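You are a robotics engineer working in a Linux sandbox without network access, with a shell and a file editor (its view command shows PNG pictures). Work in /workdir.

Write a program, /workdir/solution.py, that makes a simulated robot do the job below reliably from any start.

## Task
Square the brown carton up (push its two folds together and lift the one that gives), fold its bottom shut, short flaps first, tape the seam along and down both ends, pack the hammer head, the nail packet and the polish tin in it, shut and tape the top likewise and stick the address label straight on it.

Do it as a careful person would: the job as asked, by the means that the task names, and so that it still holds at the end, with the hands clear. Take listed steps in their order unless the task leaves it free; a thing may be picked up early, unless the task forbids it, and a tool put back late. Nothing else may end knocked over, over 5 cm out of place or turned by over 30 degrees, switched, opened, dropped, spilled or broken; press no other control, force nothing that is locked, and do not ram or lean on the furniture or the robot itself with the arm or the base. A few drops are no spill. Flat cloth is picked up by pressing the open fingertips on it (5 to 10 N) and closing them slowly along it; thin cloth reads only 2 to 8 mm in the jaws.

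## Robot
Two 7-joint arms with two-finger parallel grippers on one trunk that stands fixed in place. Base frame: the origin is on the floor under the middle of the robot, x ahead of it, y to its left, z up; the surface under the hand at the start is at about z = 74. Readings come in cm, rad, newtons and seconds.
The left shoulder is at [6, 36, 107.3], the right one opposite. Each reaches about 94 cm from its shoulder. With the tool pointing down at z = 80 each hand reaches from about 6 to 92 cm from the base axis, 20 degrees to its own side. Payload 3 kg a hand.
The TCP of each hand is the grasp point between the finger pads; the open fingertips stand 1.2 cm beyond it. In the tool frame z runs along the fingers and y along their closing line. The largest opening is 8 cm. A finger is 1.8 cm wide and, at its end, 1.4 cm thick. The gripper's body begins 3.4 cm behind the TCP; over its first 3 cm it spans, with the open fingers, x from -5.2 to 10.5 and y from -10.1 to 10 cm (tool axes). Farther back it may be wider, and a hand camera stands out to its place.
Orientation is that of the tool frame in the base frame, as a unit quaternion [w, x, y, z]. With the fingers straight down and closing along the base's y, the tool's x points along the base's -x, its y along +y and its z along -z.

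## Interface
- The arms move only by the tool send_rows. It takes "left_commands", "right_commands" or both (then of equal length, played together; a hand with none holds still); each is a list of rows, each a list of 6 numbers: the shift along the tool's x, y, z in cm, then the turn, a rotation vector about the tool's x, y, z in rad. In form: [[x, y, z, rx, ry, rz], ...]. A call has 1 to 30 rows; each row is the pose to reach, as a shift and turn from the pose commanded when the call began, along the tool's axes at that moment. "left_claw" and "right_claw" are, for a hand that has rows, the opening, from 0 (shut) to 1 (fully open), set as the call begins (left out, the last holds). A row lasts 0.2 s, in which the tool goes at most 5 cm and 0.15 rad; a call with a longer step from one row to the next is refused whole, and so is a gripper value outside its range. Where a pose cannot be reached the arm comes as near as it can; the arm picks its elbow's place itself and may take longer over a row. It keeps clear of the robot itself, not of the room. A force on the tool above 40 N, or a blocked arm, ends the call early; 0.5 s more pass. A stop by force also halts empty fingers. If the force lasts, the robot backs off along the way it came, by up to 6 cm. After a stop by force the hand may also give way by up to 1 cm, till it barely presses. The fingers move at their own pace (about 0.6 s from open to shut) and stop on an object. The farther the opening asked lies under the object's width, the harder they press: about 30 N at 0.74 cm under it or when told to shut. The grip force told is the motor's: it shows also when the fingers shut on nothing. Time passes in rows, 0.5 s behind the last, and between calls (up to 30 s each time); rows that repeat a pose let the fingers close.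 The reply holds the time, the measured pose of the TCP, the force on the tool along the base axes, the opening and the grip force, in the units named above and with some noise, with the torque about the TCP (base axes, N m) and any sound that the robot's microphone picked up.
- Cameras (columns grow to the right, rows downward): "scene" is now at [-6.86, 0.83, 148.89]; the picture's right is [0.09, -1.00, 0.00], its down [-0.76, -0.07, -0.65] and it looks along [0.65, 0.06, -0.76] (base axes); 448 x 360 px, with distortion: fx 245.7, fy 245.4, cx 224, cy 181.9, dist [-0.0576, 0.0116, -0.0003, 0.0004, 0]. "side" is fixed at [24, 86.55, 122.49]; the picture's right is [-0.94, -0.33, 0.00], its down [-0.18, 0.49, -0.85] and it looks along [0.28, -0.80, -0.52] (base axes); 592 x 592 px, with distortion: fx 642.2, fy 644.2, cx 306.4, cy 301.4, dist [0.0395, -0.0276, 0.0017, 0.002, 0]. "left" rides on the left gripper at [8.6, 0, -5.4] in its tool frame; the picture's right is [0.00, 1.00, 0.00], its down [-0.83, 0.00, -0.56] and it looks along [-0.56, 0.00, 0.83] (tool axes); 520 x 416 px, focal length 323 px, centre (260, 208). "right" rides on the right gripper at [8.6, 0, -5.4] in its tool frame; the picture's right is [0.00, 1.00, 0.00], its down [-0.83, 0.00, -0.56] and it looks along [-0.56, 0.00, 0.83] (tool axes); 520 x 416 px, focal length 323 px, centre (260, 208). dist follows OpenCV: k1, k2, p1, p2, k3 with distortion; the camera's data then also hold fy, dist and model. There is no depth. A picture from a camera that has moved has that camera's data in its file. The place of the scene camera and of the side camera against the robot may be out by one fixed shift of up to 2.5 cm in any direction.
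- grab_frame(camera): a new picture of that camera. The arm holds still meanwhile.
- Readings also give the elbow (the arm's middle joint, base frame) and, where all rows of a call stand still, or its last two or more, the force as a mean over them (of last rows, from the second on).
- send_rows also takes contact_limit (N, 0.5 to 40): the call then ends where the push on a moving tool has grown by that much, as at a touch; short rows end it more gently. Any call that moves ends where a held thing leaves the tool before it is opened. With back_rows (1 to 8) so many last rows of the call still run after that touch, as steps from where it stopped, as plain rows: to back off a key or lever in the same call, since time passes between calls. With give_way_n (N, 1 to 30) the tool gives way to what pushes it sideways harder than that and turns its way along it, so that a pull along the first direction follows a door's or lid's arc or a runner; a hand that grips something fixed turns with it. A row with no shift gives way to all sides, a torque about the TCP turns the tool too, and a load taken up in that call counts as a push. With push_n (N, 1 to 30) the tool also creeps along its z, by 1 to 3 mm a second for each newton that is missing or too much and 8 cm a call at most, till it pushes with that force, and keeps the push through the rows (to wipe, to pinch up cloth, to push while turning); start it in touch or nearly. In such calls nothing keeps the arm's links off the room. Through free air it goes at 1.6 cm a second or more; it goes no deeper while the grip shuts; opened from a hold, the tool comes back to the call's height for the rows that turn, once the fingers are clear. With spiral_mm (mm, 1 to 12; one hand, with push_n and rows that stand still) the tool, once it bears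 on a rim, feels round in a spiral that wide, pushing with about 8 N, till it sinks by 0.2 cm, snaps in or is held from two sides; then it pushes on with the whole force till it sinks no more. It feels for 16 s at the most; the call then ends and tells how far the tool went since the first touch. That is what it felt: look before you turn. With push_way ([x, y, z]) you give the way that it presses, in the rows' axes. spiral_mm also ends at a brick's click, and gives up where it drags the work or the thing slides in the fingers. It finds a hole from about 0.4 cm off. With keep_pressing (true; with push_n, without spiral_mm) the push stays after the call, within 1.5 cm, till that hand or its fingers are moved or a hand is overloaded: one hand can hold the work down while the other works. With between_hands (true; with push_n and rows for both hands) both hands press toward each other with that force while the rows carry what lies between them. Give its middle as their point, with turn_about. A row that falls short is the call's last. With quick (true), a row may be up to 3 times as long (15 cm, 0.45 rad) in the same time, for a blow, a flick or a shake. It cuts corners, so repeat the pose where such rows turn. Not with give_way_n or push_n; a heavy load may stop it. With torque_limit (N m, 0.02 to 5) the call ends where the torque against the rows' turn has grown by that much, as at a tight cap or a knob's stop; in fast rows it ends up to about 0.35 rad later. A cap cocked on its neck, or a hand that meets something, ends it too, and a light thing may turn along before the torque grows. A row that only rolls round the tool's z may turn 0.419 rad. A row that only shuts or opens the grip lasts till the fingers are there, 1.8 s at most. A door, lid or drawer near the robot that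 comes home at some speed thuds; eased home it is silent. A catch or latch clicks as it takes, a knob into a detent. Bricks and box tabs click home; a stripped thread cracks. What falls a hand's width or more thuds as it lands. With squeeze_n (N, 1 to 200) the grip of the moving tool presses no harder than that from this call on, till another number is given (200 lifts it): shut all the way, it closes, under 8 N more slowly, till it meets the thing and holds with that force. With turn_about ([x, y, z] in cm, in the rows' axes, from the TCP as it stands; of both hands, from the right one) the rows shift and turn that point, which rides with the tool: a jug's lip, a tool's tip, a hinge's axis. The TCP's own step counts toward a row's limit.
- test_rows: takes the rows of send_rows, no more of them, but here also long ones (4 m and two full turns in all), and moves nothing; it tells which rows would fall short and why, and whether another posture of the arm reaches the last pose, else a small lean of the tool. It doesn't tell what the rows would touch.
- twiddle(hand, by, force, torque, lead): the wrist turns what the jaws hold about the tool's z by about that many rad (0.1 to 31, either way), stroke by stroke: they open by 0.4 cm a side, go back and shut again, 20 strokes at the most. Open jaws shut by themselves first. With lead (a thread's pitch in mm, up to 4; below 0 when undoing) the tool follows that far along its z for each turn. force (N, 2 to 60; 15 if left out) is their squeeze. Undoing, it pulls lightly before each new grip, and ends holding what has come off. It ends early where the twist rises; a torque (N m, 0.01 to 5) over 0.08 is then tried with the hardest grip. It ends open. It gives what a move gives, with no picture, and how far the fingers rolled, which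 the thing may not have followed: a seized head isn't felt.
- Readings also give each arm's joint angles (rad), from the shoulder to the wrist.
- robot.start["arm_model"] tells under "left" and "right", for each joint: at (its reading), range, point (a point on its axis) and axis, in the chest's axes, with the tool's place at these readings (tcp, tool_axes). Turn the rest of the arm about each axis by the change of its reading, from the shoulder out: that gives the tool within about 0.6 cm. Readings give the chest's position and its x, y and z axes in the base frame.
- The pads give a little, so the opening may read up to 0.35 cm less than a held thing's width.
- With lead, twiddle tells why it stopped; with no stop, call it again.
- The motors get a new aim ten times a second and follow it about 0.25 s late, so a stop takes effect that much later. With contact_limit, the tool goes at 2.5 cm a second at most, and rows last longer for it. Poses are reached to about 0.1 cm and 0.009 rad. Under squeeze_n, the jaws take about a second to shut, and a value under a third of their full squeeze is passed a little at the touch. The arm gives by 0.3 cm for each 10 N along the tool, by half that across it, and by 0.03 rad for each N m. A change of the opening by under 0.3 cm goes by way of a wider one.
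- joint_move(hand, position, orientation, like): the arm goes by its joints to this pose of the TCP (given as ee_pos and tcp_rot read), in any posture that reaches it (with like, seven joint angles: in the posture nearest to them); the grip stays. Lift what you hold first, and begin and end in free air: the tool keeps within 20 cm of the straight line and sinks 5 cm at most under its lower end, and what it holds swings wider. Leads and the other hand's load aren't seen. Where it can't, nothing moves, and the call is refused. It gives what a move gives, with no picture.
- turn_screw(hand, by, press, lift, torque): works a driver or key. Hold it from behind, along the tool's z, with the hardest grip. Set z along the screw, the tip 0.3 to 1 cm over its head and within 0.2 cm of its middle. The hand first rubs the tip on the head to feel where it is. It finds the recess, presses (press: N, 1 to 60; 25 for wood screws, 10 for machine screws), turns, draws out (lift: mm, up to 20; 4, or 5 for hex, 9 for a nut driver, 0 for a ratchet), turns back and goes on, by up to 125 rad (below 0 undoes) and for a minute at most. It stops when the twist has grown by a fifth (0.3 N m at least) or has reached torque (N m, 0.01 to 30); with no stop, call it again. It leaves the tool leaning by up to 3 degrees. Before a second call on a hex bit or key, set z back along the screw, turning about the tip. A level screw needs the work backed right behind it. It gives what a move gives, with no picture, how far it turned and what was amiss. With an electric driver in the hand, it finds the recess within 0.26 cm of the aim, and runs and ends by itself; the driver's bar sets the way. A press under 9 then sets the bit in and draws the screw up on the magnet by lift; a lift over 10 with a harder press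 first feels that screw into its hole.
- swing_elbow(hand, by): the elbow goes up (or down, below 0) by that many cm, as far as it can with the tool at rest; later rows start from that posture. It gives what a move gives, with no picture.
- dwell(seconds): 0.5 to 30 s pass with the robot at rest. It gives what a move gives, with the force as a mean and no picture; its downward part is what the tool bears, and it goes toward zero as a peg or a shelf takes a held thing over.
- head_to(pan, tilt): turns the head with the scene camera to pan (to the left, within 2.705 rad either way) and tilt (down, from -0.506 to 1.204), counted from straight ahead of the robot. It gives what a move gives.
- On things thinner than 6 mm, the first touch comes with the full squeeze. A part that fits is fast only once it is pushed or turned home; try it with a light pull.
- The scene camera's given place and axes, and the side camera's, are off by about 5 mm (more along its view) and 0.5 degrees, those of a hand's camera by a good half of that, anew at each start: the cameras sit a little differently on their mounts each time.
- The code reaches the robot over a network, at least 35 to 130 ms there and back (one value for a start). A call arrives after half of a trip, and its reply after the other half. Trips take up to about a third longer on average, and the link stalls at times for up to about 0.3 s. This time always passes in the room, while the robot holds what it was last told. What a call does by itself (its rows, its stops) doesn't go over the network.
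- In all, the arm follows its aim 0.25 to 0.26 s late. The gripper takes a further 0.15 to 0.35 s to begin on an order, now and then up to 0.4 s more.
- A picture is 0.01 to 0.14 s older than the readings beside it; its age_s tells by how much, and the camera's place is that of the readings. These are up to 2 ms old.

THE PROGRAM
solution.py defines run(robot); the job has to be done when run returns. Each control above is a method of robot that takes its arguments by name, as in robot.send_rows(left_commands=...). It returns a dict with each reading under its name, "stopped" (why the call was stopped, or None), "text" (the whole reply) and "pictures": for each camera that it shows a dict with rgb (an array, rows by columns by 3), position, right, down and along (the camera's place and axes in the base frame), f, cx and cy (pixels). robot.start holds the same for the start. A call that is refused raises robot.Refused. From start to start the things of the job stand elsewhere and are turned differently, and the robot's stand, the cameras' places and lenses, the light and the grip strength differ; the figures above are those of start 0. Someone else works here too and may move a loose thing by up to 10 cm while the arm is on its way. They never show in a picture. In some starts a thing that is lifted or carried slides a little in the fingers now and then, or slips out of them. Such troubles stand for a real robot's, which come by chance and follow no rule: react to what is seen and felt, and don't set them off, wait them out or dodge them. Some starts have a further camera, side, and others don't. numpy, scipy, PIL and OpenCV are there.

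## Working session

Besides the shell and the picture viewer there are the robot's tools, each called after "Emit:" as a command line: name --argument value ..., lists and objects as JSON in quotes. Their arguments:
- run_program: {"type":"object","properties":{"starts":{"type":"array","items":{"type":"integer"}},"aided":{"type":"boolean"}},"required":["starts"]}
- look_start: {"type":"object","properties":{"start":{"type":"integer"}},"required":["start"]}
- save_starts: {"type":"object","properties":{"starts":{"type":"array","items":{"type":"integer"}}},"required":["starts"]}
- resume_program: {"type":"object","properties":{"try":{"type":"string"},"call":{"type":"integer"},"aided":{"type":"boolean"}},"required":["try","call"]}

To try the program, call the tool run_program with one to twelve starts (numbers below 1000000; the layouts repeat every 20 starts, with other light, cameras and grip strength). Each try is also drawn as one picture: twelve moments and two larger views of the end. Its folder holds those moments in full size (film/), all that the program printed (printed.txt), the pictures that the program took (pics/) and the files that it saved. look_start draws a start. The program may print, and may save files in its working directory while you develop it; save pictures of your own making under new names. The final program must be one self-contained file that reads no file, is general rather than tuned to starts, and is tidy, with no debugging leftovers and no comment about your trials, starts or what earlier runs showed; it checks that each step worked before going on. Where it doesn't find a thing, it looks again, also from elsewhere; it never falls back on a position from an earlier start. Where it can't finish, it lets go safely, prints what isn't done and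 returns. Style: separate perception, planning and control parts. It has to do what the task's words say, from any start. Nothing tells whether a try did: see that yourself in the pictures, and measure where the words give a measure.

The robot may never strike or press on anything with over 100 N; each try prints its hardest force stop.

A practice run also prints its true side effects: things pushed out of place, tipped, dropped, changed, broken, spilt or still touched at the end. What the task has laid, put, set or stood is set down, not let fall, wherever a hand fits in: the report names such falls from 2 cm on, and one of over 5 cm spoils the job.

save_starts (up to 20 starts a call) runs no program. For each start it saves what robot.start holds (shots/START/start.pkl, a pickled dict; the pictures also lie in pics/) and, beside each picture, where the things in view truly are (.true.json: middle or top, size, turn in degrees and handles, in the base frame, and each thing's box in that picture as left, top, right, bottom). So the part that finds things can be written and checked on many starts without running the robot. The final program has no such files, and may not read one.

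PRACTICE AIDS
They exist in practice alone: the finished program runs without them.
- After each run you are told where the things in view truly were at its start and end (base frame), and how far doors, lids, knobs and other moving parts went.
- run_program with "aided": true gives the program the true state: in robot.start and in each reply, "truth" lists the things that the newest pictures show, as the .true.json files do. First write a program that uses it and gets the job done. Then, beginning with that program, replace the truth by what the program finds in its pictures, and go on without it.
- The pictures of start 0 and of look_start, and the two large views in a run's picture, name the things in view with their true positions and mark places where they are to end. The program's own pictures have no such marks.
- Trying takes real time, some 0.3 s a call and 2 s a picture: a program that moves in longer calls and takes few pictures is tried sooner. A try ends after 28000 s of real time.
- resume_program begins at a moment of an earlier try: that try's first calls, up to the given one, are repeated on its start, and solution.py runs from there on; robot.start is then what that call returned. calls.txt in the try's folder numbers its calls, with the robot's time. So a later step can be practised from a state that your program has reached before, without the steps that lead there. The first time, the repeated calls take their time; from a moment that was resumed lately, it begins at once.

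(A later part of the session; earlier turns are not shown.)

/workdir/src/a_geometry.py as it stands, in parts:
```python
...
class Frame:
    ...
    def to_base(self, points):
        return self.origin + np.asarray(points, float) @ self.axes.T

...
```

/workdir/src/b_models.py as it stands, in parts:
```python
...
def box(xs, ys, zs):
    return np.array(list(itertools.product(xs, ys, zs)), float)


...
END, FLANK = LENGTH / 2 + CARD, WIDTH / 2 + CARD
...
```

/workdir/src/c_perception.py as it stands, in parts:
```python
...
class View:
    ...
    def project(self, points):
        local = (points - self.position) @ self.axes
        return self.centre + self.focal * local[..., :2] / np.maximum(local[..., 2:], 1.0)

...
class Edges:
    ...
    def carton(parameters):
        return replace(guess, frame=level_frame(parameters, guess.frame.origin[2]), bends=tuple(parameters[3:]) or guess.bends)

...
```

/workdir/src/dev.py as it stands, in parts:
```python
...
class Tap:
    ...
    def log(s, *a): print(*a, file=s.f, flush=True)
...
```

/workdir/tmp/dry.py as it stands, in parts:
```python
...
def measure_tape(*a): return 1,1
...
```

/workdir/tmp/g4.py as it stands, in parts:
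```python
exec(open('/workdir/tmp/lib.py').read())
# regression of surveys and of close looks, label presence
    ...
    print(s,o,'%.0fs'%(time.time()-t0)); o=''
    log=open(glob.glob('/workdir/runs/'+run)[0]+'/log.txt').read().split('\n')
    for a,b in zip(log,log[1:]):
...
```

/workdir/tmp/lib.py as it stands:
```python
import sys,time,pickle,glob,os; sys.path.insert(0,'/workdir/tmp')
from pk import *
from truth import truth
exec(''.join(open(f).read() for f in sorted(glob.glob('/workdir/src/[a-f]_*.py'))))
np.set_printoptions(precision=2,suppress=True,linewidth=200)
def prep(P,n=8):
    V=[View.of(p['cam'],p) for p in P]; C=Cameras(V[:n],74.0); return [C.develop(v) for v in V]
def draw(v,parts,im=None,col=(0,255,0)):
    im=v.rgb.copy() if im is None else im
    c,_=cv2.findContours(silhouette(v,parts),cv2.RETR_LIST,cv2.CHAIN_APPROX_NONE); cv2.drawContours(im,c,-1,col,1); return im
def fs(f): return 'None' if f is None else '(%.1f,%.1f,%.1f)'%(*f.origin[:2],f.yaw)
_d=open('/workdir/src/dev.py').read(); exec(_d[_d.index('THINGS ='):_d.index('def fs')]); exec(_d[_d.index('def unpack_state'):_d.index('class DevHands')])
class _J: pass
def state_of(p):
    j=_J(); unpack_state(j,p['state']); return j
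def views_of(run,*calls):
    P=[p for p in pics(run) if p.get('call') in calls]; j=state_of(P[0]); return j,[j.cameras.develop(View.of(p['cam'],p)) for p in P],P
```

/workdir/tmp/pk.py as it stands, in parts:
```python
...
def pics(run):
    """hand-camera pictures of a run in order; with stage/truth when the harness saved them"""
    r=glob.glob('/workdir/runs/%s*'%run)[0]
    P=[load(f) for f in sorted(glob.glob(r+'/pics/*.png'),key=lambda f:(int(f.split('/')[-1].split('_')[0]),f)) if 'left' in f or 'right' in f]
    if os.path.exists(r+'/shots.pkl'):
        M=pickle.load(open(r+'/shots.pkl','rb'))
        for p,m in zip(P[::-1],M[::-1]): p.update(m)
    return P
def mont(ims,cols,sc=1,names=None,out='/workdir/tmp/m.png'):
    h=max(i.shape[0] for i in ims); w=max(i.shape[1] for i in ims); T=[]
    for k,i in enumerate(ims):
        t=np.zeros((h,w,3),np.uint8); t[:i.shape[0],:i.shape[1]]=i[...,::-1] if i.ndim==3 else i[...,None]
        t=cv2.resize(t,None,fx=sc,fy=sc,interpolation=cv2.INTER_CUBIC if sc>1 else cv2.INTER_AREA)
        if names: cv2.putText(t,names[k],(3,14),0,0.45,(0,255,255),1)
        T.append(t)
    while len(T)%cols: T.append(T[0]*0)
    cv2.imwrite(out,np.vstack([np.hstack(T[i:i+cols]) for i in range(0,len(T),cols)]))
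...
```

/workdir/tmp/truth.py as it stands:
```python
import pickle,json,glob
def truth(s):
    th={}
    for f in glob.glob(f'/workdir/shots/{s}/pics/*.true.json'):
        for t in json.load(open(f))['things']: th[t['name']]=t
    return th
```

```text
truly, parts that move: brown carton back top flap turns from 90 (shut) to 0 (open) degrees: 0 at the start, -0.5 to 0.9 on the way, 0.6 at the end; brown carton front top flap turns from 90 (shut) to 0 (open) degrees: 0 at the start, -0.1 to 1.4 on the way, 0.4 at the end; brown carton left top flap turns from 90 (shut) to 0 (open) degrees: 0 at the start, 0 to 0 on the way, 0 at the end; brown carton back wall turns from 90 (shut) to 0 (open) degrees: 178 at the start, 45 to 178 on the way, 92.8 at the end; brown carton left wall turns from 90 (shut) to 0 (open) degrees: 2 at the start, 2 to 135 on the way, 87.2 at the end; brown carton back bottom flap turns from 90 (shut) to 0 (open) degrees: 0 at the start, -0.3 to 90.5 on the way, 90.5 at the end; brown carton right bottom flap turns from 90 (shut) to 0 (open) degrees: -0 at the start, -0 to 159.2 on the way, 96.5 at the end; brown carton left bottom flap turns from 90 (shut) to 0 (open) degrees: 0 at the start, 0 to 156.2 on the way, 94.7 at the end
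call 117 Trying to run the tape gun over the seam: a move was stopped (stopped in row 12 (right hand): the held thing left the tool; the commanded pose is now the measured one).
call 130 Trying to run the tape gun over the seam: there is no free place for the tape gun.
call 133 Trying to run the tape gun over the seam: there is no free place for the tape gun.
call 133 shut and tape the bottom three tries to run the tape gun over the seam failed

start 119: the program ran to its end; ended at 899 s after 313 calls; force stops 3, the hardest at 40 N; side effects: none; picture: runs/067_start119/film.png
truly, at the start (base frame, cm): brown carton middle [41.0, 9.0, 74.2], turned -90.0 degrees; hammer head middle [37.8, 39.3, 75.5], turned -84.0 degrees; brown carton inside top [37.0, 9.0, 81.3], turned -90.0 degrees; nail packet middle [28.9, 25.2, 75.4], turned -84.0 degrees; polish tin middle [34.0, -46.2, 75.6], turned 94.0 degrees; address label middle [51.3, 33.0, 81.5], turned -90.0 degrees; label feeder middle [55.1, 33.0, 77.7], turned -90.0 degrees; brown carton back top flap middle [49.1, -5.0, 75.1], turned to 0.0 degrees (shut 90.0, open 0.0); brown carton back wall middle [41.0, -5.0, 75.1], turned to 178.0 degrees (shut 90.0, open 0.0); brown carton front top flap middle [49.1, 9.0, 74.2], turned to 0.0 degrees (shut 90.0, open 0.0); brown carton back bottom flap middle [32.9, -5.0, 75.1], turned to 0.0 degrees (shut 90.0, open 0.0); brown carton left top flap middle [48.7, 12.0, 74.8], turned to 0.0 degrees (shut 90.0, open 0.0); brown carton right bottom flap middle [33.3, -8.0, 74.4], turned to -0.0 degrees (shut 90.0, open 0.0); brown carton left wall middle [41.0, 12.0, 74.8], turned to 2.0 degrees (shut 90.0, open 0.0); red tape gun middle [47.4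, -26.6, 76.9], turned 10.0 degrees; leaflet middle [75.9, 2.0, 87.3], turned -90.0 degrees
truly, at the end (base frame, cm): brown carton middle [48.0, 0.7, 85.6], turned 12.0 degrees; hammer head middle [40.6, 41.9, 75.5], turned -82.0 degrees; brown carton inside top [46.5, 7.7, 89.6], turned 12.0 degrees; nail packet middle [28.9, 25.2, 75.4], turned -84.0 degrees; polish tin middle [41.0, -46.2, 75.6], turned 94.0 degrees; address label middle [51.3, 33.0, 81.5], turned -90.0 degrees; brown carton right bottom flap middle [53.3, 9.3, 89.4], turned to 96.2 degrees (shut 90.0, open 0.0); brown carton left bottom flap middle [40.4, 6.2, 89.5], turned to 95.5 degrees (shut 90.0, open 0.0); brown carton right wall middle [56.8, 9.9, 85.6], turned to 87.4 degrees (shut 90.0, open 0.0); brown carton left wall middle [36.9, 5.6, 85.6], turned to 87.4 degrees (shut 90.0, open 0.0); brown carton back bottom flap middle [46.4, 11.3, 90.2], turned to 90.5 degrees (shut 90.0, open 0.0); brown carton front bottom flap middle [47.3, 4.1, 90.2], turned to 90.3 degrees (shut 90.0, open 0.0); brown carton back wall middle [45.7, 14.8, 85.6], turned to 92.6 degrees (shut 90.0, open 0.0); brown carton right top flap middle [56.8, 9.8, 77.9], turned to 0.0 degrees (shut 90.0, open 0.0); label feeder middle [55.1, 33.0, 77.7], turned -90.0 degrees; brown carton left top flap middle [36.9, 5.6, 77.9], turned to 0.0 degrees (shut 90.0, open 0.0)
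truly, parts that move: brown carton back top flap turns from 90 (shut) to 0 (open) degrees: 0 at the start, -0.3 to 1.7 on the way, 1.2 at the end; brown carton back wall turns from 90 (shut) to 0 (open) degrees: 178 at the start, 45 to 178 on the way, 92.6 at the end; brown carton front top flap turns from 90 (shut) to 0 (open) degrees: 0 at the start, -0.9 to 1.7 on the way, 0.8 at the end; brown carton back bottom flap turns from 90 (shut) to 0 (open) degrees: 0 at the start, -0.1 to 90.5 on the way, 90.5 at the end; brown carton left top flap turns from 90 (shut) to 0 (open) degrees: 0 at the start, 0 to 0 on the way, 0 at the end; brown carton right bottom flap turns from 90 (shut) to 0 (open) degrees: -0 at the start, -0 to 158.9 on the way, 96.2 at the end; brown carton left wall turns from 90 (shut) to 0 (open) degrees: 2 at the start, 2 to 135 on the way, 87.4 at the end; brown carton left bottom flap turns from 90 (shut) to 0 (open) degrees: 0 at the start, 0 to 157.9 on the way, 95.5 at the end
tape left 0.95 0.0
call 179 Trying to shut and tape the bottom: the tape does not run along the seam and down both ends.
tape left 0.95 0.07
call 244 Trying to shut and tape the bottom: the tape does not run along the seam and down both ends.
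tape left 0.95 0.07
call 313 Trying to shut and tape the bottom: the tape does not run along the seam and down both ends.

start 115: the program ran to its end; ended at 1018 s after 357 calls; force stops 0; side effects: none; picture: runs/067_start115/film.png
truly, at the start (base frame, cm): brown carton middle [52.2, 3.4, 74.2], turned -144.0 degrees; hammer head middle [34.8, 25.1, 75.5], turned -94.0 degrees; brown carton inside top [49.9, 6.6, 81.3], turned -144.0 degrees; nail packet middle [37.5, 38.0, 75.4], turned -172.0 degrees; polish tin middle [49.3, -43.0, 75.6], turned -146.0 degrees; address label middle [47.7, 37.0, 81.5], turned -107.0 degrees; brown carton back top flap middle [45.6, -11.4, 75.1], turned to 0.0 degrees (shut 90.0, open 0.0); brown carton back wall middle [40.8, -4.8, 75.1], turned to 178.0 degrees (shut 90.0, open 0.0); brown carton front top flap middle [56.9, -3.2, 74.2], turned to 0.0 degrees (shut 90.0, open 0.0); brown carton left top flap middle [59.2, -1.1, 74.8], turned to 0.0 degrees (shut 90.0, open 0.0); brown carton left wall middle [54.6, 5.2, 74.8], turned to 2.0 degrees (shut 90.0, open 0.0); brown carton back bottom flap middle [36.1, 1.8, 75.1], turned to 0.0 degrees (shut 90.0, open 0.0); red tape gun middle [47.4, -26.6, 76.9], turned 10.0 degrees; brown carton right bottom flap middle [33.9, -0.3, 74.4], turned to -0.0 degrees (shut 90.0, open 0.0); brown carton front bottom flap middle [47.4, 10.0, 74.2], turned to 0.0 degrees (shut 90.0, open 0.0); brown carton left bottom flap middle [50.1, 11.4, 74.8], turned to 0.0 degrees (shut 90.0, open 0.0)
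truly, at the end (base frame, cm): brown carton middle [49.3, 0.5, 85.6], turned 13.0 degrees; hammer head middle [32.5, 26.6, 75.5], turned -101.0 degrees; brown carton inside top [47.7, 7.5, 89.6], turned 13.0 degrees; nail packet middle [28.7, 37.7, 75.4], turned -171.0 degrees; polish tin middle [49.3, -43.0, 75.6], turned -146.0 degrees; address label middle [47.7, 37.0, 81.5], turned -107.0 degrees; brown carton right bottom flap middle [54.5, 9.2, 89.5], turned to 95.3 degrees (shut 90.0, open 0.0); brown carton left bottom flap middle [41.6, 6.0, 89.5], turned to 95.3 degrees (shut 90.0, open 0.0); brown carton right wall middle [58.0, 9.8, 85.6], turned to 87.3 degrees (shut 90.0, open 0.0); brown carton left wall middle [38.1, 5.3, 85.6], turned to 87.3 degrees (shut 90.0, open 0.0); brown carton front bottom flap middle [48.5, 4.0, 90.2], turned to 90.1 degrees (shut 90.0, open 0.0); brown carton back bottom flap middle [47.5, 11.2, 90.2], turned to 90.5 degrees (shut 90.0, open 0.0); brown carton back wall middle [46.7, 14.6, 85.6], turned to 92.7 degrees (shut 90.0, open 0.0); brown carton right top flap middle [58.0, 9.8, 77.9], turned to -0.0 degrees (shut 90.0, open 0.0); brown carton left top flap middle [38.1, 5.3, 77.9], turned to 0.0 degrees (shut 90.0, open 0.0); label feeder middle [51.3, 35.9, 77.7], turned -107.0 degrees
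truly, parts that move: brown carton back top flap turns from 90 (shut) to 0 (open) degrees: 0 at the start, -0.2 to 1.7 on the way, 1.7 at the end; brown carton back wall turns from 90 (shut) to 0 (open) degrees: 178 at the start, 45 to 178 on the way, 92.7 at the end; brown carton front top flap turns from 90 (shut) to 0 (open) degrees: 0 at the start, -0.6 to 1.8 on the way, 0.7 at the end; brown carton left top flap turns from 90 (shut) to 0 (open) degrees: 0 at the start, 0 to 0 on the way, 0 at the end; brown carton left wall turns from 90 (shut) to 0 (open) degrees: 2 at the start, 2 to 135 on the way, 87.3 at the end; brown carton back bottom flap turns from 90 (shut) to 0 (open) degrees: 0 at the start, -0.3 to 90.5 on the way, 90.5 at the end; brown carton right bottom flap turns from 90 (shut) to 0 (open) degrees: -0 at the start, -0 to 157.6 on the way, 95.3 at the end; brown carton front bottom flap turns from 90 (shut) to 0 (open) degrees: 0 at the start, 0 to 90.5 on the way, 90.1 at the end
call 170 Trying to run the tape gun over the seam: an arm fell short.
call 206 Trying to run the tape gun over the seam: an arm fell short.
tape left 0.85 0.27
call 276 Trying to shut and tape the bottom: the tape does not run along the seam and down both ends.
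tape left 0.8 0.0
call 357 shut and tape the bottom the tape does not run along the seam and down both ends

start 111: the program ran to its end; ended at 699 s after 237 calls; force stops 1, the hardest at 40 N; side effects: none; picture: runs/067_start111/film.png
truly, at the start (base frame, cm): brown carton middle [55.3, 5.6, 74.2], turned -153.0 degrees; hammer head middle [37.9, 30.5, 75.5], turned -101.0 degrees; brown carton inside top [53.5, 9.1, 81.3], turned -153.0 degrees; nail packet middle [44.6, 41.5, 75.4], turned 58.0 degrees; polish tin middle [48.7, -43.9, 75.6], turned -70.0 degrees; address label middle [56.3, 33.0, 81.5], turned -90.0 degrees; red tape gun middle [52.4, -26.6, 76.9], turned 10.0 degrees; brown carton front top flap middle [59.0, -1.7, 74.2], turned to 0.0 degrees (shut 90.0, open 0.0); brown carton left top flap middle [61.5, 0.1, 74.8], turned to 0.0 degrees (shut 90.0, open 0.0); leaflet middle [80.9, 2.0, 87.3], turned -90.0 degrees; brown carton back top flap middle [46.6, -8.0, 75.1], turned to 0.0 degrees (shut 90.0, open 0.0); label feeder middle [60.1, 33.0, 77.7], turned -90.0 degrees; brown carton left wall middle [58.0, 7.0, 74.8], turned to 2.0 degrees (shut 90.0, open 0.0); brown carton back wall middle [42.9, -0.8, 75.1], turned to 178.0 degrees (shut 90.0, open 0.0); brown carton left bottom flap middle [54.5, 13.8, 74.8], turned to 0.0 degrees (shut 90.0, open 0.0); brown carton front bottom flap middle [51.6, 12.8, 74.2], turned to 0.0 degrees (shut 90.0, open 0.0)
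truly, at the end (base frame, cm): brown carton middle [51.0, -2.0, 85.6], turned 3.0 degrees; hammer head middle [37.9, 30.5, 75.5], turned -101.0 degrees; brown carton inside top [50.7, 5.1, 89.6], turned 3.0 degrees; nail packet middle [44.7, 46.4, 75.4], turned 58.0 degrees; polish tin middle [48.7, -43.9, 75.6], turned -70.0 degrees; address label middle [56.3, 33.0, 81.5], turned -90.0 degrees; brown carton back bottom flap middle [51.2, 8.8, 90.4], turned to 87.2 degrees (shut 90.0, open 0.0); brown carton front bottom flap middle [50.9, 1.5, 90.4], turned to 86.5 degrees (shut 90.0, open 0.0); brown carton left bottom flap middle [44.4, 4.7, 89.7], turned to 92.6 degrees (shut 90.0, open 0.0); brown carton back wall middle [51.0, 12.3, 85.6], turned to 92.8 degrees (shut 90.0, open 0.0); brown carton right bottom flap middle [57.6, 5.6, 89.6], turned to 93.2 degrees (shut 90.0, open 0.0); brown carton left wall middle [40.8, 4.7, 85.6], turned to 87.2 degrees (shut 90.0, open 0.0); brown carton right wall middle [61.2, 5.6, 85.6], turned to 87.2 degrees (shut 90.0, open 0.0); brown carton back top flap middle [51.0, 12.2, 77.5], turned to 1.4 degrees (shut 90.0, open 0.0); brown carton front top flap middle [51.0, -1.9, 77.5], turned to 1.5 degrees (shut 90.0, open 0.0); brown carton left top flap middle [40.8, 4.7, 77.9], turned to 0.0 degrees (shut 90.0, open 0.0)
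truly, parts that move: brown carton front top flap turns from 90 (shut) to 0 (open) degrees: 0 at the start, 0 to 2.6 on the way, 1.5 at the end; brown carton left top flap turns from 90 (shut) to 0 (open) degrees: 0 at the start, 0 to 0 on the way, 0 at the end; brown carton back top flap turns from 90 (shut) to 0 (open) degrees: 0 at the start, -0.7 to 5.6 on the way, 1.4 at the end; brown carton left wall turns from 90 (shut) to 0 (open) degrees: 2 at the start, 2 to 135 on the way, 87.2 at the end; brown carton back wall turns from 90 (shut) to 0 (open) degrees: 178 at the start, 45 to 178 on the way, 92.8 at the end; brown carton left bottom flap turns from 90 (shut) to 0 (open) degrees: 0 at the start, 0 to 157 on the way, 92.6 at the end; brown carton front bottom flap turns from 90 (shut) to 0 (open) degrees: 0 at the start, 0 to 90.5 on the way, 86.5 at the end; brown carton back bottom flap turns from 90 (shut) to 0 (open) degrees: 0 at the start, 0 to 90.5 on the way, 87.2 at the end
call 117 Trying to run the tape gun over the seam: a move was stopped (stopped in row 11 (right hand): the held thing left the tool; the commanded pose is now the measured one).
call 126 Trying to run the tape gun over the seam: a move was stopped (stopped in row 5 (right hand): the force on the tool passed its limit at 40 N (the readings are from after the stop); the commanded pose is now the measured one).
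tape left 1.0 1.0
tape right 1.0 1.0
call 216 Trying to turn the carton upright: the carton is not upright.
call 237 turn the carton upright the carton is not upright

start 104: the program ran to its end; ended at 814 s after 273 calls; force stops 0; side effects: none; picture: runs/067_start104/film.png
truly, at the start (base frame, cm): hammer head middle [46.4, 55.5, 75.5], turned 118.0 degrees; brown carton inside top [37.9, 13.0, 81.3], turned -60.0 degrees; nail packet middle [44.0, 38.1, 75.4], turned -124.0 degrees; polish tin middle [59.6, -31.9, 75.6], turned 51.0 degrees; address label middle [57.1, 40.0, 81.5], turned -106.0 degrees; brown carton back top flap middle [55.3, 6.8, 75.1], turned to 0.0 degrees (shut 90.0, open 0.0); brown carton back wall middle [48.2, 2.8, 75.1], turned to 178.0 degrees (shut 90.0, open 0.0); brown carton back bottom flap middle [41.1, -1.2, 75.1], turned to 0.0 degrees (shut 90.0, open 0.0); red tape gun middle [52.4, -16.6, 76.9], turned 10.0 degrees; label feeder middle [60.7, 38.9, 77.7], turned -106.0 degrees; brown carton front top flap middle [48.4, 19.0, 74.2], turned to 0.0 degrees (shut 90.0, open 0.0); brown carton left top flap middle [46.5, 21.4, 74.8], turned to 0.0 degrees (shut 90.0, open 0.0); brown carton left wall middle [39.8, 17.6, 74.8], turned to 2.0 degrees (shut 90.0, open 0.0); brown carton front bottom flap middle [34.2, 11.0, 74.2], turned to 0.0 degrees (shut 90.0, open 0.0); leaflet middle [85.1, 11.6, 87.3], turned -95.0 degrees; brown carton left bottom flap middle [33.1, 13.8, 74.8], turned to 0.0 degrees (shut 90.0, open 0.0)
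truly, at the end (base frame, cm): brown carton middle [55.2, 2.8, 85.6], turned 12.0 degrees; hammer head middle [46.4, 55.5, 75.5], turned 118.0 degrees; brown carton inside top [53.8, 9.8, 89.6], turned 12.0 degrees; nail packet middle [41.3, 38.8, 75.4], turned -124.0 degrees; polish tin middle [59.6, -31.9, 75.6], turned 51.0 degrees; address label middle [57.1, 40.0, 81.5], turned -106.0 degrees; brown carton right bottom flap middle [60.5, 11.4, 89.5], turned to 95.1 degrees (shut 90.0, open 0.0); brown carton left bottom flap middle [47.6, 8.4, 89.5], turned to 95.4 degrees (shut 90.0, open 0.0); brown carton right wall middle [64.0, 11.9, 85.6], turned to 87.3 degrees (shut 90.0, open 0.0); brown carton left wall middle [44.1, 7.8, 85.6], turned to 87.3 degrees (shut 90.0, open 0.0); brown carton back bottom flap middle [53.7, 13.5, 90.2], turned to 90.5 degrees (shut 90.0, open 0.0); brown carton front bottom flap middle [54.5, 6.3, 90.2], turned to 90.3 degrees (shut 90.0, open 0.0); brown carton back wall middle [52.9, 17.0, 85.6], turned to 92.7 degrees (shut 90.0, open 0.0); brown carton right top flap middle [64.1, 11.9, 77.9], turned to 0.0 degrees (shut 90.0, open 0.0); leaflet middle [85.1, 11.6, 87.3], turned -95.0 degrees; brown carton left top flap middle [44.1, 7.8, 77.9], turned to 0.1 degrees (shut 90.0, open 0.0)
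truly, parts that move: brown carton back top flap turns from 90 (shut) to 0 (open) degrees: 0 at the start, -0.6 to 0.7 on the way, 0.5 at the end; brown carton back wall turns from 90 (shut) to 0 (open) degrees: 178 at the start, 45 to 178 on the way, 92.7 at the end; brown carton back bottom flap turns from 90 (shut) to 0 (open) degrees: 0 at the start, -0.2 to 90.5 on the way, 90.5 at the end; brown carton front top flap turns from 90 (shut) to 0 (open) degrees: 0 at the start, -0.4 to 1.5 on the way, 0.6 at the end; brown carton left top flap turns from 90 (shut) to 0 (open) degrees: 0 at the start, 0 to 0.1 on the way, 0.1 at the end; brown carton left wall turns from 90 (shut) to 0 (open) degrees: 2 at the start, 2 to 135 on the way, 87.3 at the end; brown carton front bottom flap turns from 90 (shut) to 0 (open) degrees: 0 at the start, 0 to 90.5 on the way, 90.3 at the end; brown carton left bottom flap turns from 90 (shut) to 0 (open) degrees: 0 at the start, 0 to 157.6 on the way, 95.4 at the end
tape left 0.85 0.87
call 154 Trying to shut and tape the bottom: the tape does not run along the seam and down both ends.
tape left 0.8 0.93
call 218 Trying to shut and tape the bottom: the tape does not run along the seam and down both ends.
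tape left 0.8 0.93
call 273 Trying to shut and tape the bottom: the tape does not run along the seam and down both ends.

start 110: the program ran to its end; ended at 1081 s after 359 calls; force stops 2, the hardest at 40 N; side effects: none; picture: runs/067_start110/film.png
truly, at the start (base frame, cm): brown carton middle [61.7, 11.2, 74.2], turned -67.0 degrees; hammer head middle [55.9, 28.3, 75.5], turned -169.0 degrees; brown carton inside top [58.0, 9.7, 81.3], turned -67.0 degrees; nail packet middle [64.5, 40.1, 75.4], turned 154.0 degrees; polish tin middle [60.2, -40.2, 75.6], turned -24.0 degrees; address label middle [80.0, 39.1, 81.5], turned -85.0 degrees; brown carton back bottom flap middle [59.6, -4.8, 75.1], turned to 0.0 degrees (shut 90.0, open 0.0); brown carton right bottom flap middle [61.1, -7.5, 74.4], turned to -0.0 degrees (shut 90.0, open 0.0); brown carton right wall middle [68.3, -4.5, 74.4], turned to 2.0 degrees (shut 90.0, open 0.0); brown carton back wall middle [67.1, -1.7, 75.1], turned to 178.0 degrees (shut 90.0, open 0.0); red tape gun middle [72.4, -21.6, 76.9], turned 10.0 degrees; brown carton front bottom flap middle [54.2, 8.1, 74.2], turned to 0.0 degrees (shut 90.0, open 0.0); brown carton left bottom flap middle [53.4, 11.0, 74.8], turned to 0.0 degrees (shut 90.0, open 0.0); brown carton right top flap middle [75.4, -1.5, 74.4], turned to -0.0 degrees (shut 90.0, open 0.0); brown carton back top flap middle [74.6, 1.4, 75.1], turned to 0.0 degrees (shut 90.0, open 0.0); brown carton left wall middle [60.5, 14.0, 74.8], turned to 2.0 degrees (shut 90.0, open 0.0)
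truly, at the end (base frame, cm): brown carton middle [61.2, 3.8, 78.7], turned -175.0 degrees; hammer head middle [62.0, 13.5, 76.1], turned 6.0 degrees; brown carton inside top [60.6, 10.9, 74.8], turned -175.0 degrees; nail packet middle [63.0, 9.4, 76.0], turned -174.0 degrees; polish tin middle [55.9, 9.5, 76.3], turned 159.0 degrees; address label middle [60.1, 14.7, 83.5], turned -88.0 degrees; brown carton back top flap middle [59.7, 14.5, 83.3], turned to 90.3 degrees (shut 90.0, open 0.0); brown carton front top flap middle [60.9, 7.3, 83.3], turned to 90.2 degrees (shut 90.0, open 0.0); brown carton right top flap middle [53.7, 10.5, 82.9], turned to 89.9 degrees (shut 90.0, open 0.0); brown carton left top flap middle [66.9, 11.3, 82.9], turned to 89.9 degrees (shut 90.0, open 0.0); brown carton back wall middle [59.4, 18.0, 78.7], turned to 92.5 degrees (shut 90.0, open 0.0); brown carton left wall middle [70.5, 11.8, 78.7], turned to 87.5 degrees (shut 90.0, open 0.0); brown carton right wall middle [50.2, 10.1, 78.7], turned to 87.5 degrees (shut 90.0, open 0.0); red tape gun middle [72.1, -21.5, 76.9], turned 10.0 degrees; brown carton back bottom flap middle [59.7, 14.5, 74.2], turned to 90.0 degrees (shut 90.0, open 0.0); brown carton front bottom flap middle [60.9, 7.3, 74.2], turned to 90.0 degrees (shut 90.0, open 0.0)
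truly, parts that move: brown carton back bottom flap turns from 90 (shut) to 0 (open) degrees: 0 at the start, -0.1 to 90.5 on the way, 90 at the end; brown carton right bottom flap turns from 90 (shut) to 0 (open) degrees: -0 at the start, -0 to 157.2 on the way, 89.7 at the end; brown carton right wall turns from 90 (shut) to 0 (open) degrees: 2 at the start, 2 to 135 on the way, 87.5 at the end; brown carton back wall turns from 90 (shut) to 0 (open) degrees: 178 at the start, 45 to 178 on the way, 92.5 at the end; brown carton front bottom flap turns from 90 (shut) to 0 (open) degrees: 0 at the start, 0 to 90.5 on the way, 90 at the end; brown carton left bottom flap turns from 90 (shut) to 0 (open) degrees: 0 at the start, 0 to 155.1 on the way, 89.7 at the end; brown carton right top flap turns from 90 (shut) to 0 (open) degrees: -0 at the start, -0 to 133.6 on the way, 89.9 at the end; brown carton back top flap turns from 90 (shut) to 0 (open) degrees: 0 at the start, -155.8 to 90.3 on the way, 90.3 at the end
tape left 1.0 1.0
tape right 1.0 1.0
tape left 1.0 1.0
tape right 1.0 1.0
label [0.1 3.8 9.5] -1.9145062076395618
done 359

start 101: the program ran to its end; ended at 797 s after 268 calls; force stops 0; side effects: none; picture: runs/067_start101/film.png
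truly, at the start (base frame, cm): brown carton middle [53.3, 20.2, 74.2], turned -109.0 degrees; hammer head middle [37.8, 51.4, 75.5], turned 45.0 degrees; brown carton inside top [49.6, 21.5, 81.3], turned -109.0 degrees; nail packet middle [39.7, 41.4, 75.4], turned 92.0 degrees; polish tin middle [43.8, -34.0, 75.6], turned -21.0 degrees; address label middle [56.3, 43.0, 81.5], turned -90.0 degrees; brown carton back wall middle [48.8, 7.0, 75.1], turned to 178.0 degrees (shut 90.0, open 0.0); brown carton back bottom flap middle [41.1, 9.7, 75.1], turned to 0.0 degrees (shut 90.0, open 0.0); brown carton back top flap middle [56.5, 4.4, 75.1], turned to 0.0 degrees (shut 90.0, open 0.0); brown carton right bottom flap middle [40.5, 6.7, 74.4], turned to -0.0 degrees (shut 90.0, open 0.0); label feeder middle [60.1, 43.0, 77.7], turned -90.0 degrees; brown carton front bottom flap middle [45.6, 22.9, 74.2], turned to 0.0 degrees (shut 90.0, open 0.0); brown carton left wall middle [54.3, 23.1, 74.8], turned to 2.0 degrees (shut 90.0, open 0.0); brown carton front top flap middle [61.0, 17.6, 74.2], turned to 0.0 degrees (shut 90.0, open 0.0); brown carton left bottom flap middle [47.0, 25.6, 74.8], turned to 0.0 degrees (shut 90.0, open 0.0); brown carton left top flap middle [61.6, 20.6, 74.8], turned to 0.0 degrees (shut 90.0, open 0.0)
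truly, at the end (base frame, cm): brown carton middle [51.7, 5.9, 85.6], turned 15.0 degrees; hammer head middle [37.8, 51.4, 75.5], turned 45.0 degrees; brown carton inside top [49.9, 12.8, 89.6], turned 15.0 degrees; nail packet middle [39.7, 41.4, 75.4], turned 92.0 degrees; polish tin middle [43.8, -34.0, 75.6], turned -21.0 degrees; address label middle [56.3, 43.0, 81.5], turned -90.0 degrees; brown carton right bottom flap middle [56.6, 14.7, 89.5], turned to 95.5 degrees (shut 90.0, open 0.0); brown carton left bottom flap middle [43.8, 11.1, 89.5], turned to 95.2 degrees (shut 90.0, open 0.0); brown carton right wall middle [60.1, 15.5, 85.6], turned to 87.3 degrees (shut 90.0, open 0.0); brown carton left wall middle [40.4, 10.4, 85.6], turned to 87.3 degrees (shut 90.0, open 0.0); brown carton back bottom flap middle [49.6, 16.5, 90.2], turned to 90.5 degrees (shut 90.0, open 0.0); brown carton front bottom flap middle [50.8, 9.3, 90.2], turned to 90.4 degrees (shut 90.0, open 0.0); brown carton back wall middle [48.7, 19.9, 85.6], turned to 92.7 degrees (shut 90.0, open 0.0); brown carton right top flap middle [60.1, 15.5, 77.9], turned to 0.0 degrees (shut 90.0, open 0.0); brown carton left top flap middle [40.4, 10.4, 77.9], turned to 0.0 degrees (shut 90.0, open 0.0); label feeder middle [60.1, 43.0, 77.7], turned -90.0 degrees
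truly, parts that move: brown carton back wall turns from 90 (shut) to 0 (open) degrees: 178 at the start, 45 to 178 on the way, 92.7 at the end; brown carton back bottom flap turns from 90 (shut) to 0 (open) degrees: 0 at the start, 0 to 90.5 on the way, 90.5 at the end; brown carton back top flap turns from 90 (shut) to 0 (open) degrees: 0 at the start, -0.5 to 1.7 on the way, 1.7 at the end; brown carton right bottom flap turns from 90 (shut) to 0 (open) degrees: -0 at the start, -0 to 157.7 on the way, 95.5 at the end; brown carton front bottom flap turns from 90 (shut) to 0 (open) degrees: 0 at the start, 0 to 90.5 on the way, 90.4 at the end; brown carton left wall turns from 90 (shut) to 0 (open) degrees: 2 at the start, 2 to 135 on the way, 87.3 at the end; brown carton front top flap turns from 90 (shut) to 0 (open) degrees: 0 at the start, -0.2 to 1.9 on the way, 0.6 at the end; brown carton left bottom flap turns from 90 (shut) to 0 (open) degrees: 0 at the start, 0 to 157.4 on the way, 95.2 at the end
tape left 0.85 1.0
call 141 Trying to shut and tape the bottom: the tape does not run along the seam and down both ends.
tape left 0.8 0.53
call 205 Trying to shut and tape the bottom: the tape does not run along the seam and down both ends.
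tape left 0.8 0.27
call 268 Trying to shut and tape the bottom: the tape does not run along the seam and down both ends.

start 102: the program ran to its end; ended at 1012 s after 338 calls; force stops 0; side effects: none; picture: runs/067_start102/film.png
truly, at the start (base frame, cm): brown carton middle [51.8, 13.1, 74.2], turned -85.0 degrees; hammer head middle [43.3, 37.7, 75.5], turned -65.0 degrees; brown carton inside top [47.8, 12.7, 81.3], turned -85.0 degrees; nail packet middle [52.8, 40.8, 75.4], turned -106.0 degrees; polish tin middle [55.4, -39.0, 75.6], turned 10.0 degrees; address label middle [62.0, 38.4, 81.5], turned -93.0 degrees; brown carton back top flap middle [61.0, -0.2, 75.1], turned to 0.0 degrees (shut 90.0, open 0.0); brown carton back wall middle [52.9, -0.9, 75.1], turned to 178.0 degrees (shut 90.0, open 0.0); red tape gun middle [62.4, -21.6, 76.9], turned 10.0 degrees; label feeder middle [65.8, 38.2, 77.7], turned -93.0 degrees; brown carton front top flap middle [59.9, 13.7, 74.2], turned to 0.0 degrees (shut 90.0, open 0.0); leaflet middle [89.9, 13.5, 87.3], turned -102.0 degrees; brown carton left top flap middle [59.2, 16.7, 74.8], turned to 0.0 degrees (shut 90.0, open 0.0); brown carton back bottom flap middle [44.8, -1.5, 75.1], turned to 0.0 degrees (shut 90.0, open 0.0); brown carton left wall middle [51.5, 16.1, 74.8], turned to 2.0 degrees (shut 90.0, open 0.0); brown carton left bottom flap middle [43.8, 15.4, 74.8], turned to 0.0 degrees (shut 90.0, open 0.0)
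truly, at the end (base frame, cm): brown carton middle [58.3, 2.3, 78.7], turned -173.0 degrees; hammer head middle [58.9, 12.0, 76.1], turned 8.0 degrees; brown carton inside top [57.5, 9.4, 74.8], turned -173.0 degrees; nail packet middle [60.0, 8.0, 76.1], turned 9.0 degrees; polish tin middle [53.1, 7.7, 76.3], turned -170.0 degrees; address label middle [56.7, 13.1, 83.5], turned -84.0 degrees; brown carton back top flap middle [56.4, 12.9, 83.3], turned to 90.3 degrees (shut 90.0, open 0.0); brown carton front top flap middle [57.9, 5.8, 83.3], turned to 90.2 degrees (shut 90.0, open 0.0); brown carton right top flap middle [50.6, 8.7, 82.9], turned to 89.9 degrees (shut 90.0, open 0.0); brown carton left top flap middle [63.7, 10.0, 82.9], turned to 89.9 degrees (shut 90.0, open 0.0); brown carton back wall middle [56.0, 16.4, 78.7], turned to 92.6 degrees (shut 90.0, open 0.0); brown carton right wall middle [47.0, 8.1, 78.7], turned to 87.4 degrees (shut 90.0, open 0.0); red tape gun middle [62.4, -21.2, 76.9], turned 10.0 degrees; brown carton left wall middle [67.3, 10.6, 78.7], turned to 87.4 degrees (shut 90.0, open 0.0); brown carton back bottom flap middle [56.4, 12.9, 74.2], turned to 90.0 degrees (shut 90.0, open 0.0); label feeder middle [65.8, 38.2, 77.7], turned -93.0 degrees
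truly, parts that move: brown carton back top flap turns from 90 (shut) to 0 (open) degrees: 0 at the start, -155.5 to 90.3 on the way, 90.3 at the end; brown carton back wall turns from 90 (shut) to 0 (open) degrees: 178 at the start, 45 to 178 on the way, 92.6 at the end; brown carton front top flap turns from 90 (shut) to 0 (open) degrees: 0 at the start, -154.6 to 90.6 on the way, 90.2 at the end; brown carton left top flap turns from 90 (shut) to 0 (open) degrees: 0 at the start, 0 to 136.6 on the way, 89.9 at the end; brown carton back bottom flap turns from 90 (shut) to 0 (open) degrees: 0 at the start, -0.1 to 90.5 on the way, 90 at the end; brown carton left wall turns from 90 (shut) to 0 (open) degrees: 2 at the start, 2 to 135 on the way, 87.4 at the end; brown carton left bottom flap turns from 90 (shut) to 0 (open) degrees: 0 at the start, 0 to 157.8 on the way, 89.7 at the end; brown carton front bottom flap turns from 90 (shut) to 0 (open) degrees: 0 at the start, 0 to 90.5 on the way, 90 at the end
tape left 1.0 1.0
tape right 1.0 1.0
tape left 1.0 1.0
tape right 1.0 1.0
label [0.  3.8 9.5] -1.4209309183849541
done 338

start 109: the program ran to its end; ended at 983 s after 325 calls; force stops 1, the hardest at 40 N; side effects: order carton back top is still touched; order carton front top is still touched; picture: runs/067_start109/film.png
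truly, at the start (base frame, cm): brown carton middle [51.0, 19.0, 74.2], turned -90.0 degrees; hammer head middle [37.1, 41.7, 75.5], turned -105.0 degrees; brown carton inside top [47.0, 19.0, 81.3], turned -90.0 degrees; nail packet middle [50.7, 42.7, 75.4], turned 149.0 degrees; polish tin middle [36.3, -18.7, 75.6], turned 102.0 degrees; address label middle [61.3, 43.0, 81.5], turned -90.0 degrees; brown carton back top flap middle [59.1, 5.0, 75.1], turned to 0.0 degrees (shut 90.0, open 0.0); brown carton back wall middle [51.0, 5.0, 75.1], turned to 178.0 degrees (shut 90.0, open 0.0); brown carton front top flap middle [59.1, 19.0, 74.2], turned to 0.0 degrees (shut 90.0, open 0.0); brown carton back bottom flap middle [42.9, 5.0, 75.1], turned to 0.0 degrees (shut 90.0, open 0.0); brown carton left top flap middle [58.7, 22.0, 74.8], turned to 0.0 degrees (shut 90.0, open 0.0); red tape gun middle [57.4, -16.6, 76.9], turned 10.0 degrees; leaflet middle [85.9, 12.0, 87.3], turned -90.0 degrees; brown carton right bottom flap middle [43.3, 2.0, 74.4], turned to -0.0 degrees (shut 90.0, open 0.0); brown carton left wall middle [51.0, 22.0, 74.8], turned to 2.0 degrees (shut 90.0, open 0.0); brown carton front bottom flap middle [42.9, 19.0, 74.2], turned to 0.0 degrees (shut 90.0, open 0.0)
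truly, at the end (base frame, cm): brown carton middle [53.7, 8.3, 78.7], turned -164.0 degrees; hammer head middle [52.7, 18.0, 76.1], turned 17.0 degrees; brown carton inside top [51.7, 15.2, 74.8], turned -164.0 degrees; nail packet middle [54.4, 14.4, 76.1], turned -161.0 degrees; polish tin middle [47.4, 12.8, 76.3], turned -59.0 degrees; address label middle [61.3, 43.0, 81.5], turned -90.0 degrees; brown carton right top flap middle [45.0, 13.4, 82.9], turned to 90.0 degrees (shut 90.0, open 0.0); brown carton right wall middle [41.6, 12.3, 78.7], turned to 87.4 degrees (shut 90.0, open 0.0); brown carton back top flap middle [50.1, 18.5, 83.3], turned to 90.3 degrees (shut 90.0, open 0.0); brown carton front top flap middle [52.7, 11.8, 83.3], turned to 90.3 degrees (shut 90.0, open 0.0); brown carton right bottom flap middle [45.0, 13.4, 74.5], turned to 89.7 degrees (shut 90.0, open 0.0); brown carton back wall middle [49.1, 22.0, 78.7], turned to 92.6 degrees (shut 90.0, open 0.0); brown carton back bottom flap middle [50.1, 18.5, 74.2], turned to 90.0 degrees (shut 90.0, open 0.0); brown carton front bottom flap middle [52.7, 11.8, 74.2], turned to 90.0 degrees (shut 90.0, open 0.0); brown carton left top flap middle [57.8, 16.9, 82.9], turned to 90.0 degrees (shut 90.0, open 0.0); brown carton left bottom flap middle [57.8, 16.9, 74.5], turned to 89.7 degrees (shut 90.0, open 0.0)
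truly, parts that move: brown carton back top flap turns from 90 (shut) to 0 (open) degrees: 0 at the start, -157.7 to 90.3 on the way, 90.3 at the end; brown carton back wall turns from 90 (shut) to 0 (open) degrees: 178 at the start, 45 to 178 on the way, 92.6 at the end; brown carton front top flap turns from 90 (shut) to 0 (open) degrees: 0 at the start, -153.9 to 90.6 on the way, 90.3 at the end; brown carton back bottom flap turns from 90 (shut) to 0 (open) degrees: 0 at the start, -0.1 to 90.5 on the way, 90 at the end; brown carton left top flap turns from 90 (shut) to 0 (open) degrees: 0 at the start, 0 to 133.8 on the way, 90 at the end; brown carton right bottom flap turns from 90 (shut) to 0 (open) degrees: -0 at the start, -0 to 158 on the way, 89.7 at the end; brown carton left wall turns from 90 (shut) to 0 (open) degrees: 2 at the start, 2 to 135 on the way, 87.4 at the end; brown carton front bottom flap turns from 90 (shut) to 0 (open) degrees: 0 at the start, 0 to 90.5 on the way, 90 at the end
tape left 0.9 1.0
tape right 1.0 1.0
call 279 Trying to run the tape gun over the seam: a move was stopped (stopped in row 8 (right hand): the held thing left the tool; the commanded pose is now the measured one).
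call 307 Trying to run the tape gun over the seam: the tape gun is not to be seen.
call 325 Trying to run the tape gun over the seam: the tape gun is not to be seen.
call 325 shut and tape the top three tries to run the tape gun over the seam failed

start 114: the program ran to its end; ended at 1087 s after 364 calls; force stops 0; side effects: none; picture: runs/067_start114/film.png
truly, at the start (base frame, cm): brown carton middle [50.6, 18.0, 74.2], turned -71.0 degrees; hammer head middle [34.3, 25.9, 75.5], turned -97.0 degrees; brown carton inside top [46.8, 16.7, 81.3], turned -71.0 degrees; nail packet middle [40.7, 38.7, 75.4], turned -44.0 degrees; polish tin middle [39.0, -38.5, 75.6], turned 136.0 degrees; address label middle [53.4, 41.7, 81.5], turned -107.0 degrees; label feeder middle [57.0, 40.6, 77.7], turned -107.0 degrees; brown carton back bottom flap middle [47.5, 2.1, 75.1], turned to 0.0 degrees (shut 90.0, open 0.0); brown carton back wall middle [55.2, 4.8, 75.1], turned to 178.0 degrees (shut 90.0, open 0.0); red tape gun middle [52.4, -21.6, 76.9], turned 10.0 degrees; brown carton left top flap middle [56.9, 23.4, 74.8], turned to 0.0 degrees (shut 90.0, open 0.0); brown carton front bottom flap middle [42.9, 15.3, 74.2], turned to 0.0 degrees (shut 90.0, open 0.0); brown carton left wall middle [49.6, 20.9, 74.8], turned to 2.0 degrees (shut 90.0, open 0.0); brown carton left bottom flap middle [42.3, 18.3, 74.8], turned to 0.0 degrees (shut 90.0, open 0.0); brown carton front top flap middle [58.2, 20.7, 74.2], turned to 0.0 degrees (shut 90.0, open 0.0); brown carton back top flap middle [62.9, 7.5, 75.1], turned to 0.0 degrees (shut 90.0, open 0.0)
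truly, at the end (base frame, cm): brown carton middle [51.9, 3.1, 78.7], turned -169.0 degrees; hammer head middle [53.0, 13.1, 76.2], turned -170.0 degrees; brown carton inside top [50.5, 10.1, 74.8], turned -169.0 degrees; nail packet middle [53.7, 8.9, 76.1], turned 11.0 degrees; polish tin middle [46.5, 8.7, 76.3], turned -21.0 degrees; address label middle [49.3, 13.5, 83.5], turned -79.0 degrees; brown carton back top flap middle [49.2, 13.5, 83.3], turned to 90.3 degrees (shut 90.0, open 0.0); brown carton front top flap middle [51.2, 6.6, 83.3], turned to 90.2 degrees (shut 90.0, open 0.0); brown carton right top flap middle [43.7, 8.9, 82.9], turned to 89.9 degrees (shut 90.0, open 0.0); brown carton left top flap middle [56.7, 11.2, 82.9], turned to 89.9 degrees (shut 90.0, open 0.0); brown carton back wall middle [48.5, 17.0, 78.7], turned to 92.7 degrees (shut 90.0, open 0.0); brown carton left wall middle [60.2, 12.0, 78.7], turned to 87.3 degrees (shut 90.0, open 0.0); brown carton right wall middle [40.2, 8.1, 78.7], turned to 87.3 degrees (shut 90.0, open 0.0); red tape gun middle [52.5, -21.3, 76.9], turned 10.0 degrees; brown carton back bottom flap middle [49.2, 13.5, 74.2], turned to 90.0 degrees (shut 90.0, open 0.0); label feeder middle [57.0, 40.6, 77.7], turned -107.0 degrees
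truly, parts that move: brown carton back bottom flap turns from 90 (shut) to 0 (open) degrees: 0 at the start, -0.1 to 90.5 on the way, 90 at the end; brown carton back wall turns from 90 (shut) to 0 (open) degrees: 178 at the start, 45 to 178 on the way, 92.7 at the end; brown carton left top flap turns from 90 (shut) to 0 (open) degrees: 0 at the start, 0 to 136.1 on the way, 89.9 at the end; brown carton front bottom flap turns from 90 (shut) to 0 (open) degrees: 0 at the start, 0 to 90.5 on the way, 90 at the end; brown carton left wall turns from 90 (shut) to 0 (open) degrees: 2 at the start, 2 to 135 on the way, 87.3 at the end; brown carton left bottom flap turns from 90 (shut) to 0 (open) degrees: 0 at the start, 0 to 159.2 on the way, 89.6 at the end; brown carton front top flap turns from 90 (shut) to 0 (open) degrees: 0 at the start, -158.5 to 90.6 on the way, 90.2 at the end; brown carton back top flap turns from 90 (shut) to 0 (open) degrees: 0 at the start, -156.2 to 90.3 on the way, 90.3 at the end
tape left 1.0 1.0
tape right 1.0 1.0
call 216 Trying to pack the polish tin: the polish tin is not in the fingers.
tape left 0.95 1.0
tape right 1.0 1.0
label [-0.1  3.6  9.5] -0.3300033546239547
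done 364
```

```bash
cd /workdir && cat tmp/pk.py && cat > tmp/m3.py <<'E'
exec(open('/workdir/tmp/lib.py').read())
import re
ims=[]
for run in sys.argv[2:]:
    run='%s_start%s'%(sys.argv[1],run); log=open('/workdir/runs/'+run+'/log.txt').read().split('\n')
    calls=[int(a.split()[0]) for a,b in zip(log,log[1:]) if 'NOTE tape left' in b][:1]
    for c in calls:
        j,V,P=views_of(run,c); v=V[0]; im=draw(v,j.carton.bulk); F=j.carton.frame; top=j.carton.stance.top
        for s in (box(np.arange(0,9.6,.5),(0,),(top,)),box((END,),(0,),top-np.arange(.5,4.1,.25))):
            for p in v.project(F.to_base(s)): cv2.circle(im,tuple(map(int,p)),1,(0,0,255),-1)
        cv2.putText(im,run+' %s'%np.round(measure_tape(v,j.carton,1),2),(5,20),0,0.6,(255,255,255),2); ims.append(im)
from PIL import Image
while len(ims)%3: ims.append(0*ims[0])
Image.fromarray(np.vstack([np.hstack(ims[k:k+3]) for k in range(0,len(ims),3)])).save('/workdir/tmp/m.png')
E
python tmp/m3.py 067 112 113 119 115 104 101
```

```text
import pickle,glob,cv2,numpy as np,sys,json,os
def load(f):
    d=json.load(open(f[:-4]+'.json')); d={k:np.array(v) if isinstance(v,list) else v for k,v in d.items()}; d['rgb']=cv2.imread(f)[...,::-1].copy(); d['name']=f; d['cam']=f[:-4].split('_')[-1]; return d
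def pics(run):
    """hand-camera pictures of a run in order; with stage/truth when the harness saved them"""
    r=glob.glob('/workdir/runs/%s*'%run)[0]
    P=[load(f) for f in sorted(glob.glob(r+'/pics/*.png'),key=lambda f:(int(f.split('/')[-1].split('_')[0]),f)) if 'left' in f or 'right' in f]
    if os.path.exists(r+'/shots.pkl'):
        M=pickle.load(open(r+'/shots.pkl','rb'))
        for p,m in zip(P[::-1],M[::-1]): p.update(m)
    return P
def mont(ims,cols,sc=1,names=None,out='/workdir/tmp/m.png'):
    h=max(i.shape[0] for i in ims); w=max(i.shape[1] for i in ims); T=[]
    for k,i in enumerate(ims):
        t=np.zeros((h,w,3),np.uint8); t[:i.shape[0],:i.shape[1]]=i[...,::-1] if i.ndim==3 else i[...,None]
        t=cv2.resize(t,None,fx=sc,fy=sc,interpolation=cv2.INTER_CUBIC if sc>1 else cv2.INTER_AREA)
        if names: cv2.putText(t,names[k],(3,14),0,0.45,(0,255,255),1)
        T.append(t)
    while len(T)%cols: T.append(T[0]*0)
    cv2.imwrite(out,np.vstack([np.hstack(T[i:i+cols]) for i in range(0,len(T),cols)]))
def show(P,cols,sc): mont([p['rgb'] for p in P],cols,sc,['%s %s %s'%(p['name'].split('/')[-3][:3],p.get('call',p['name'].split('/')[-1][:-4]),p.get('stage','')) for p in P])
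```

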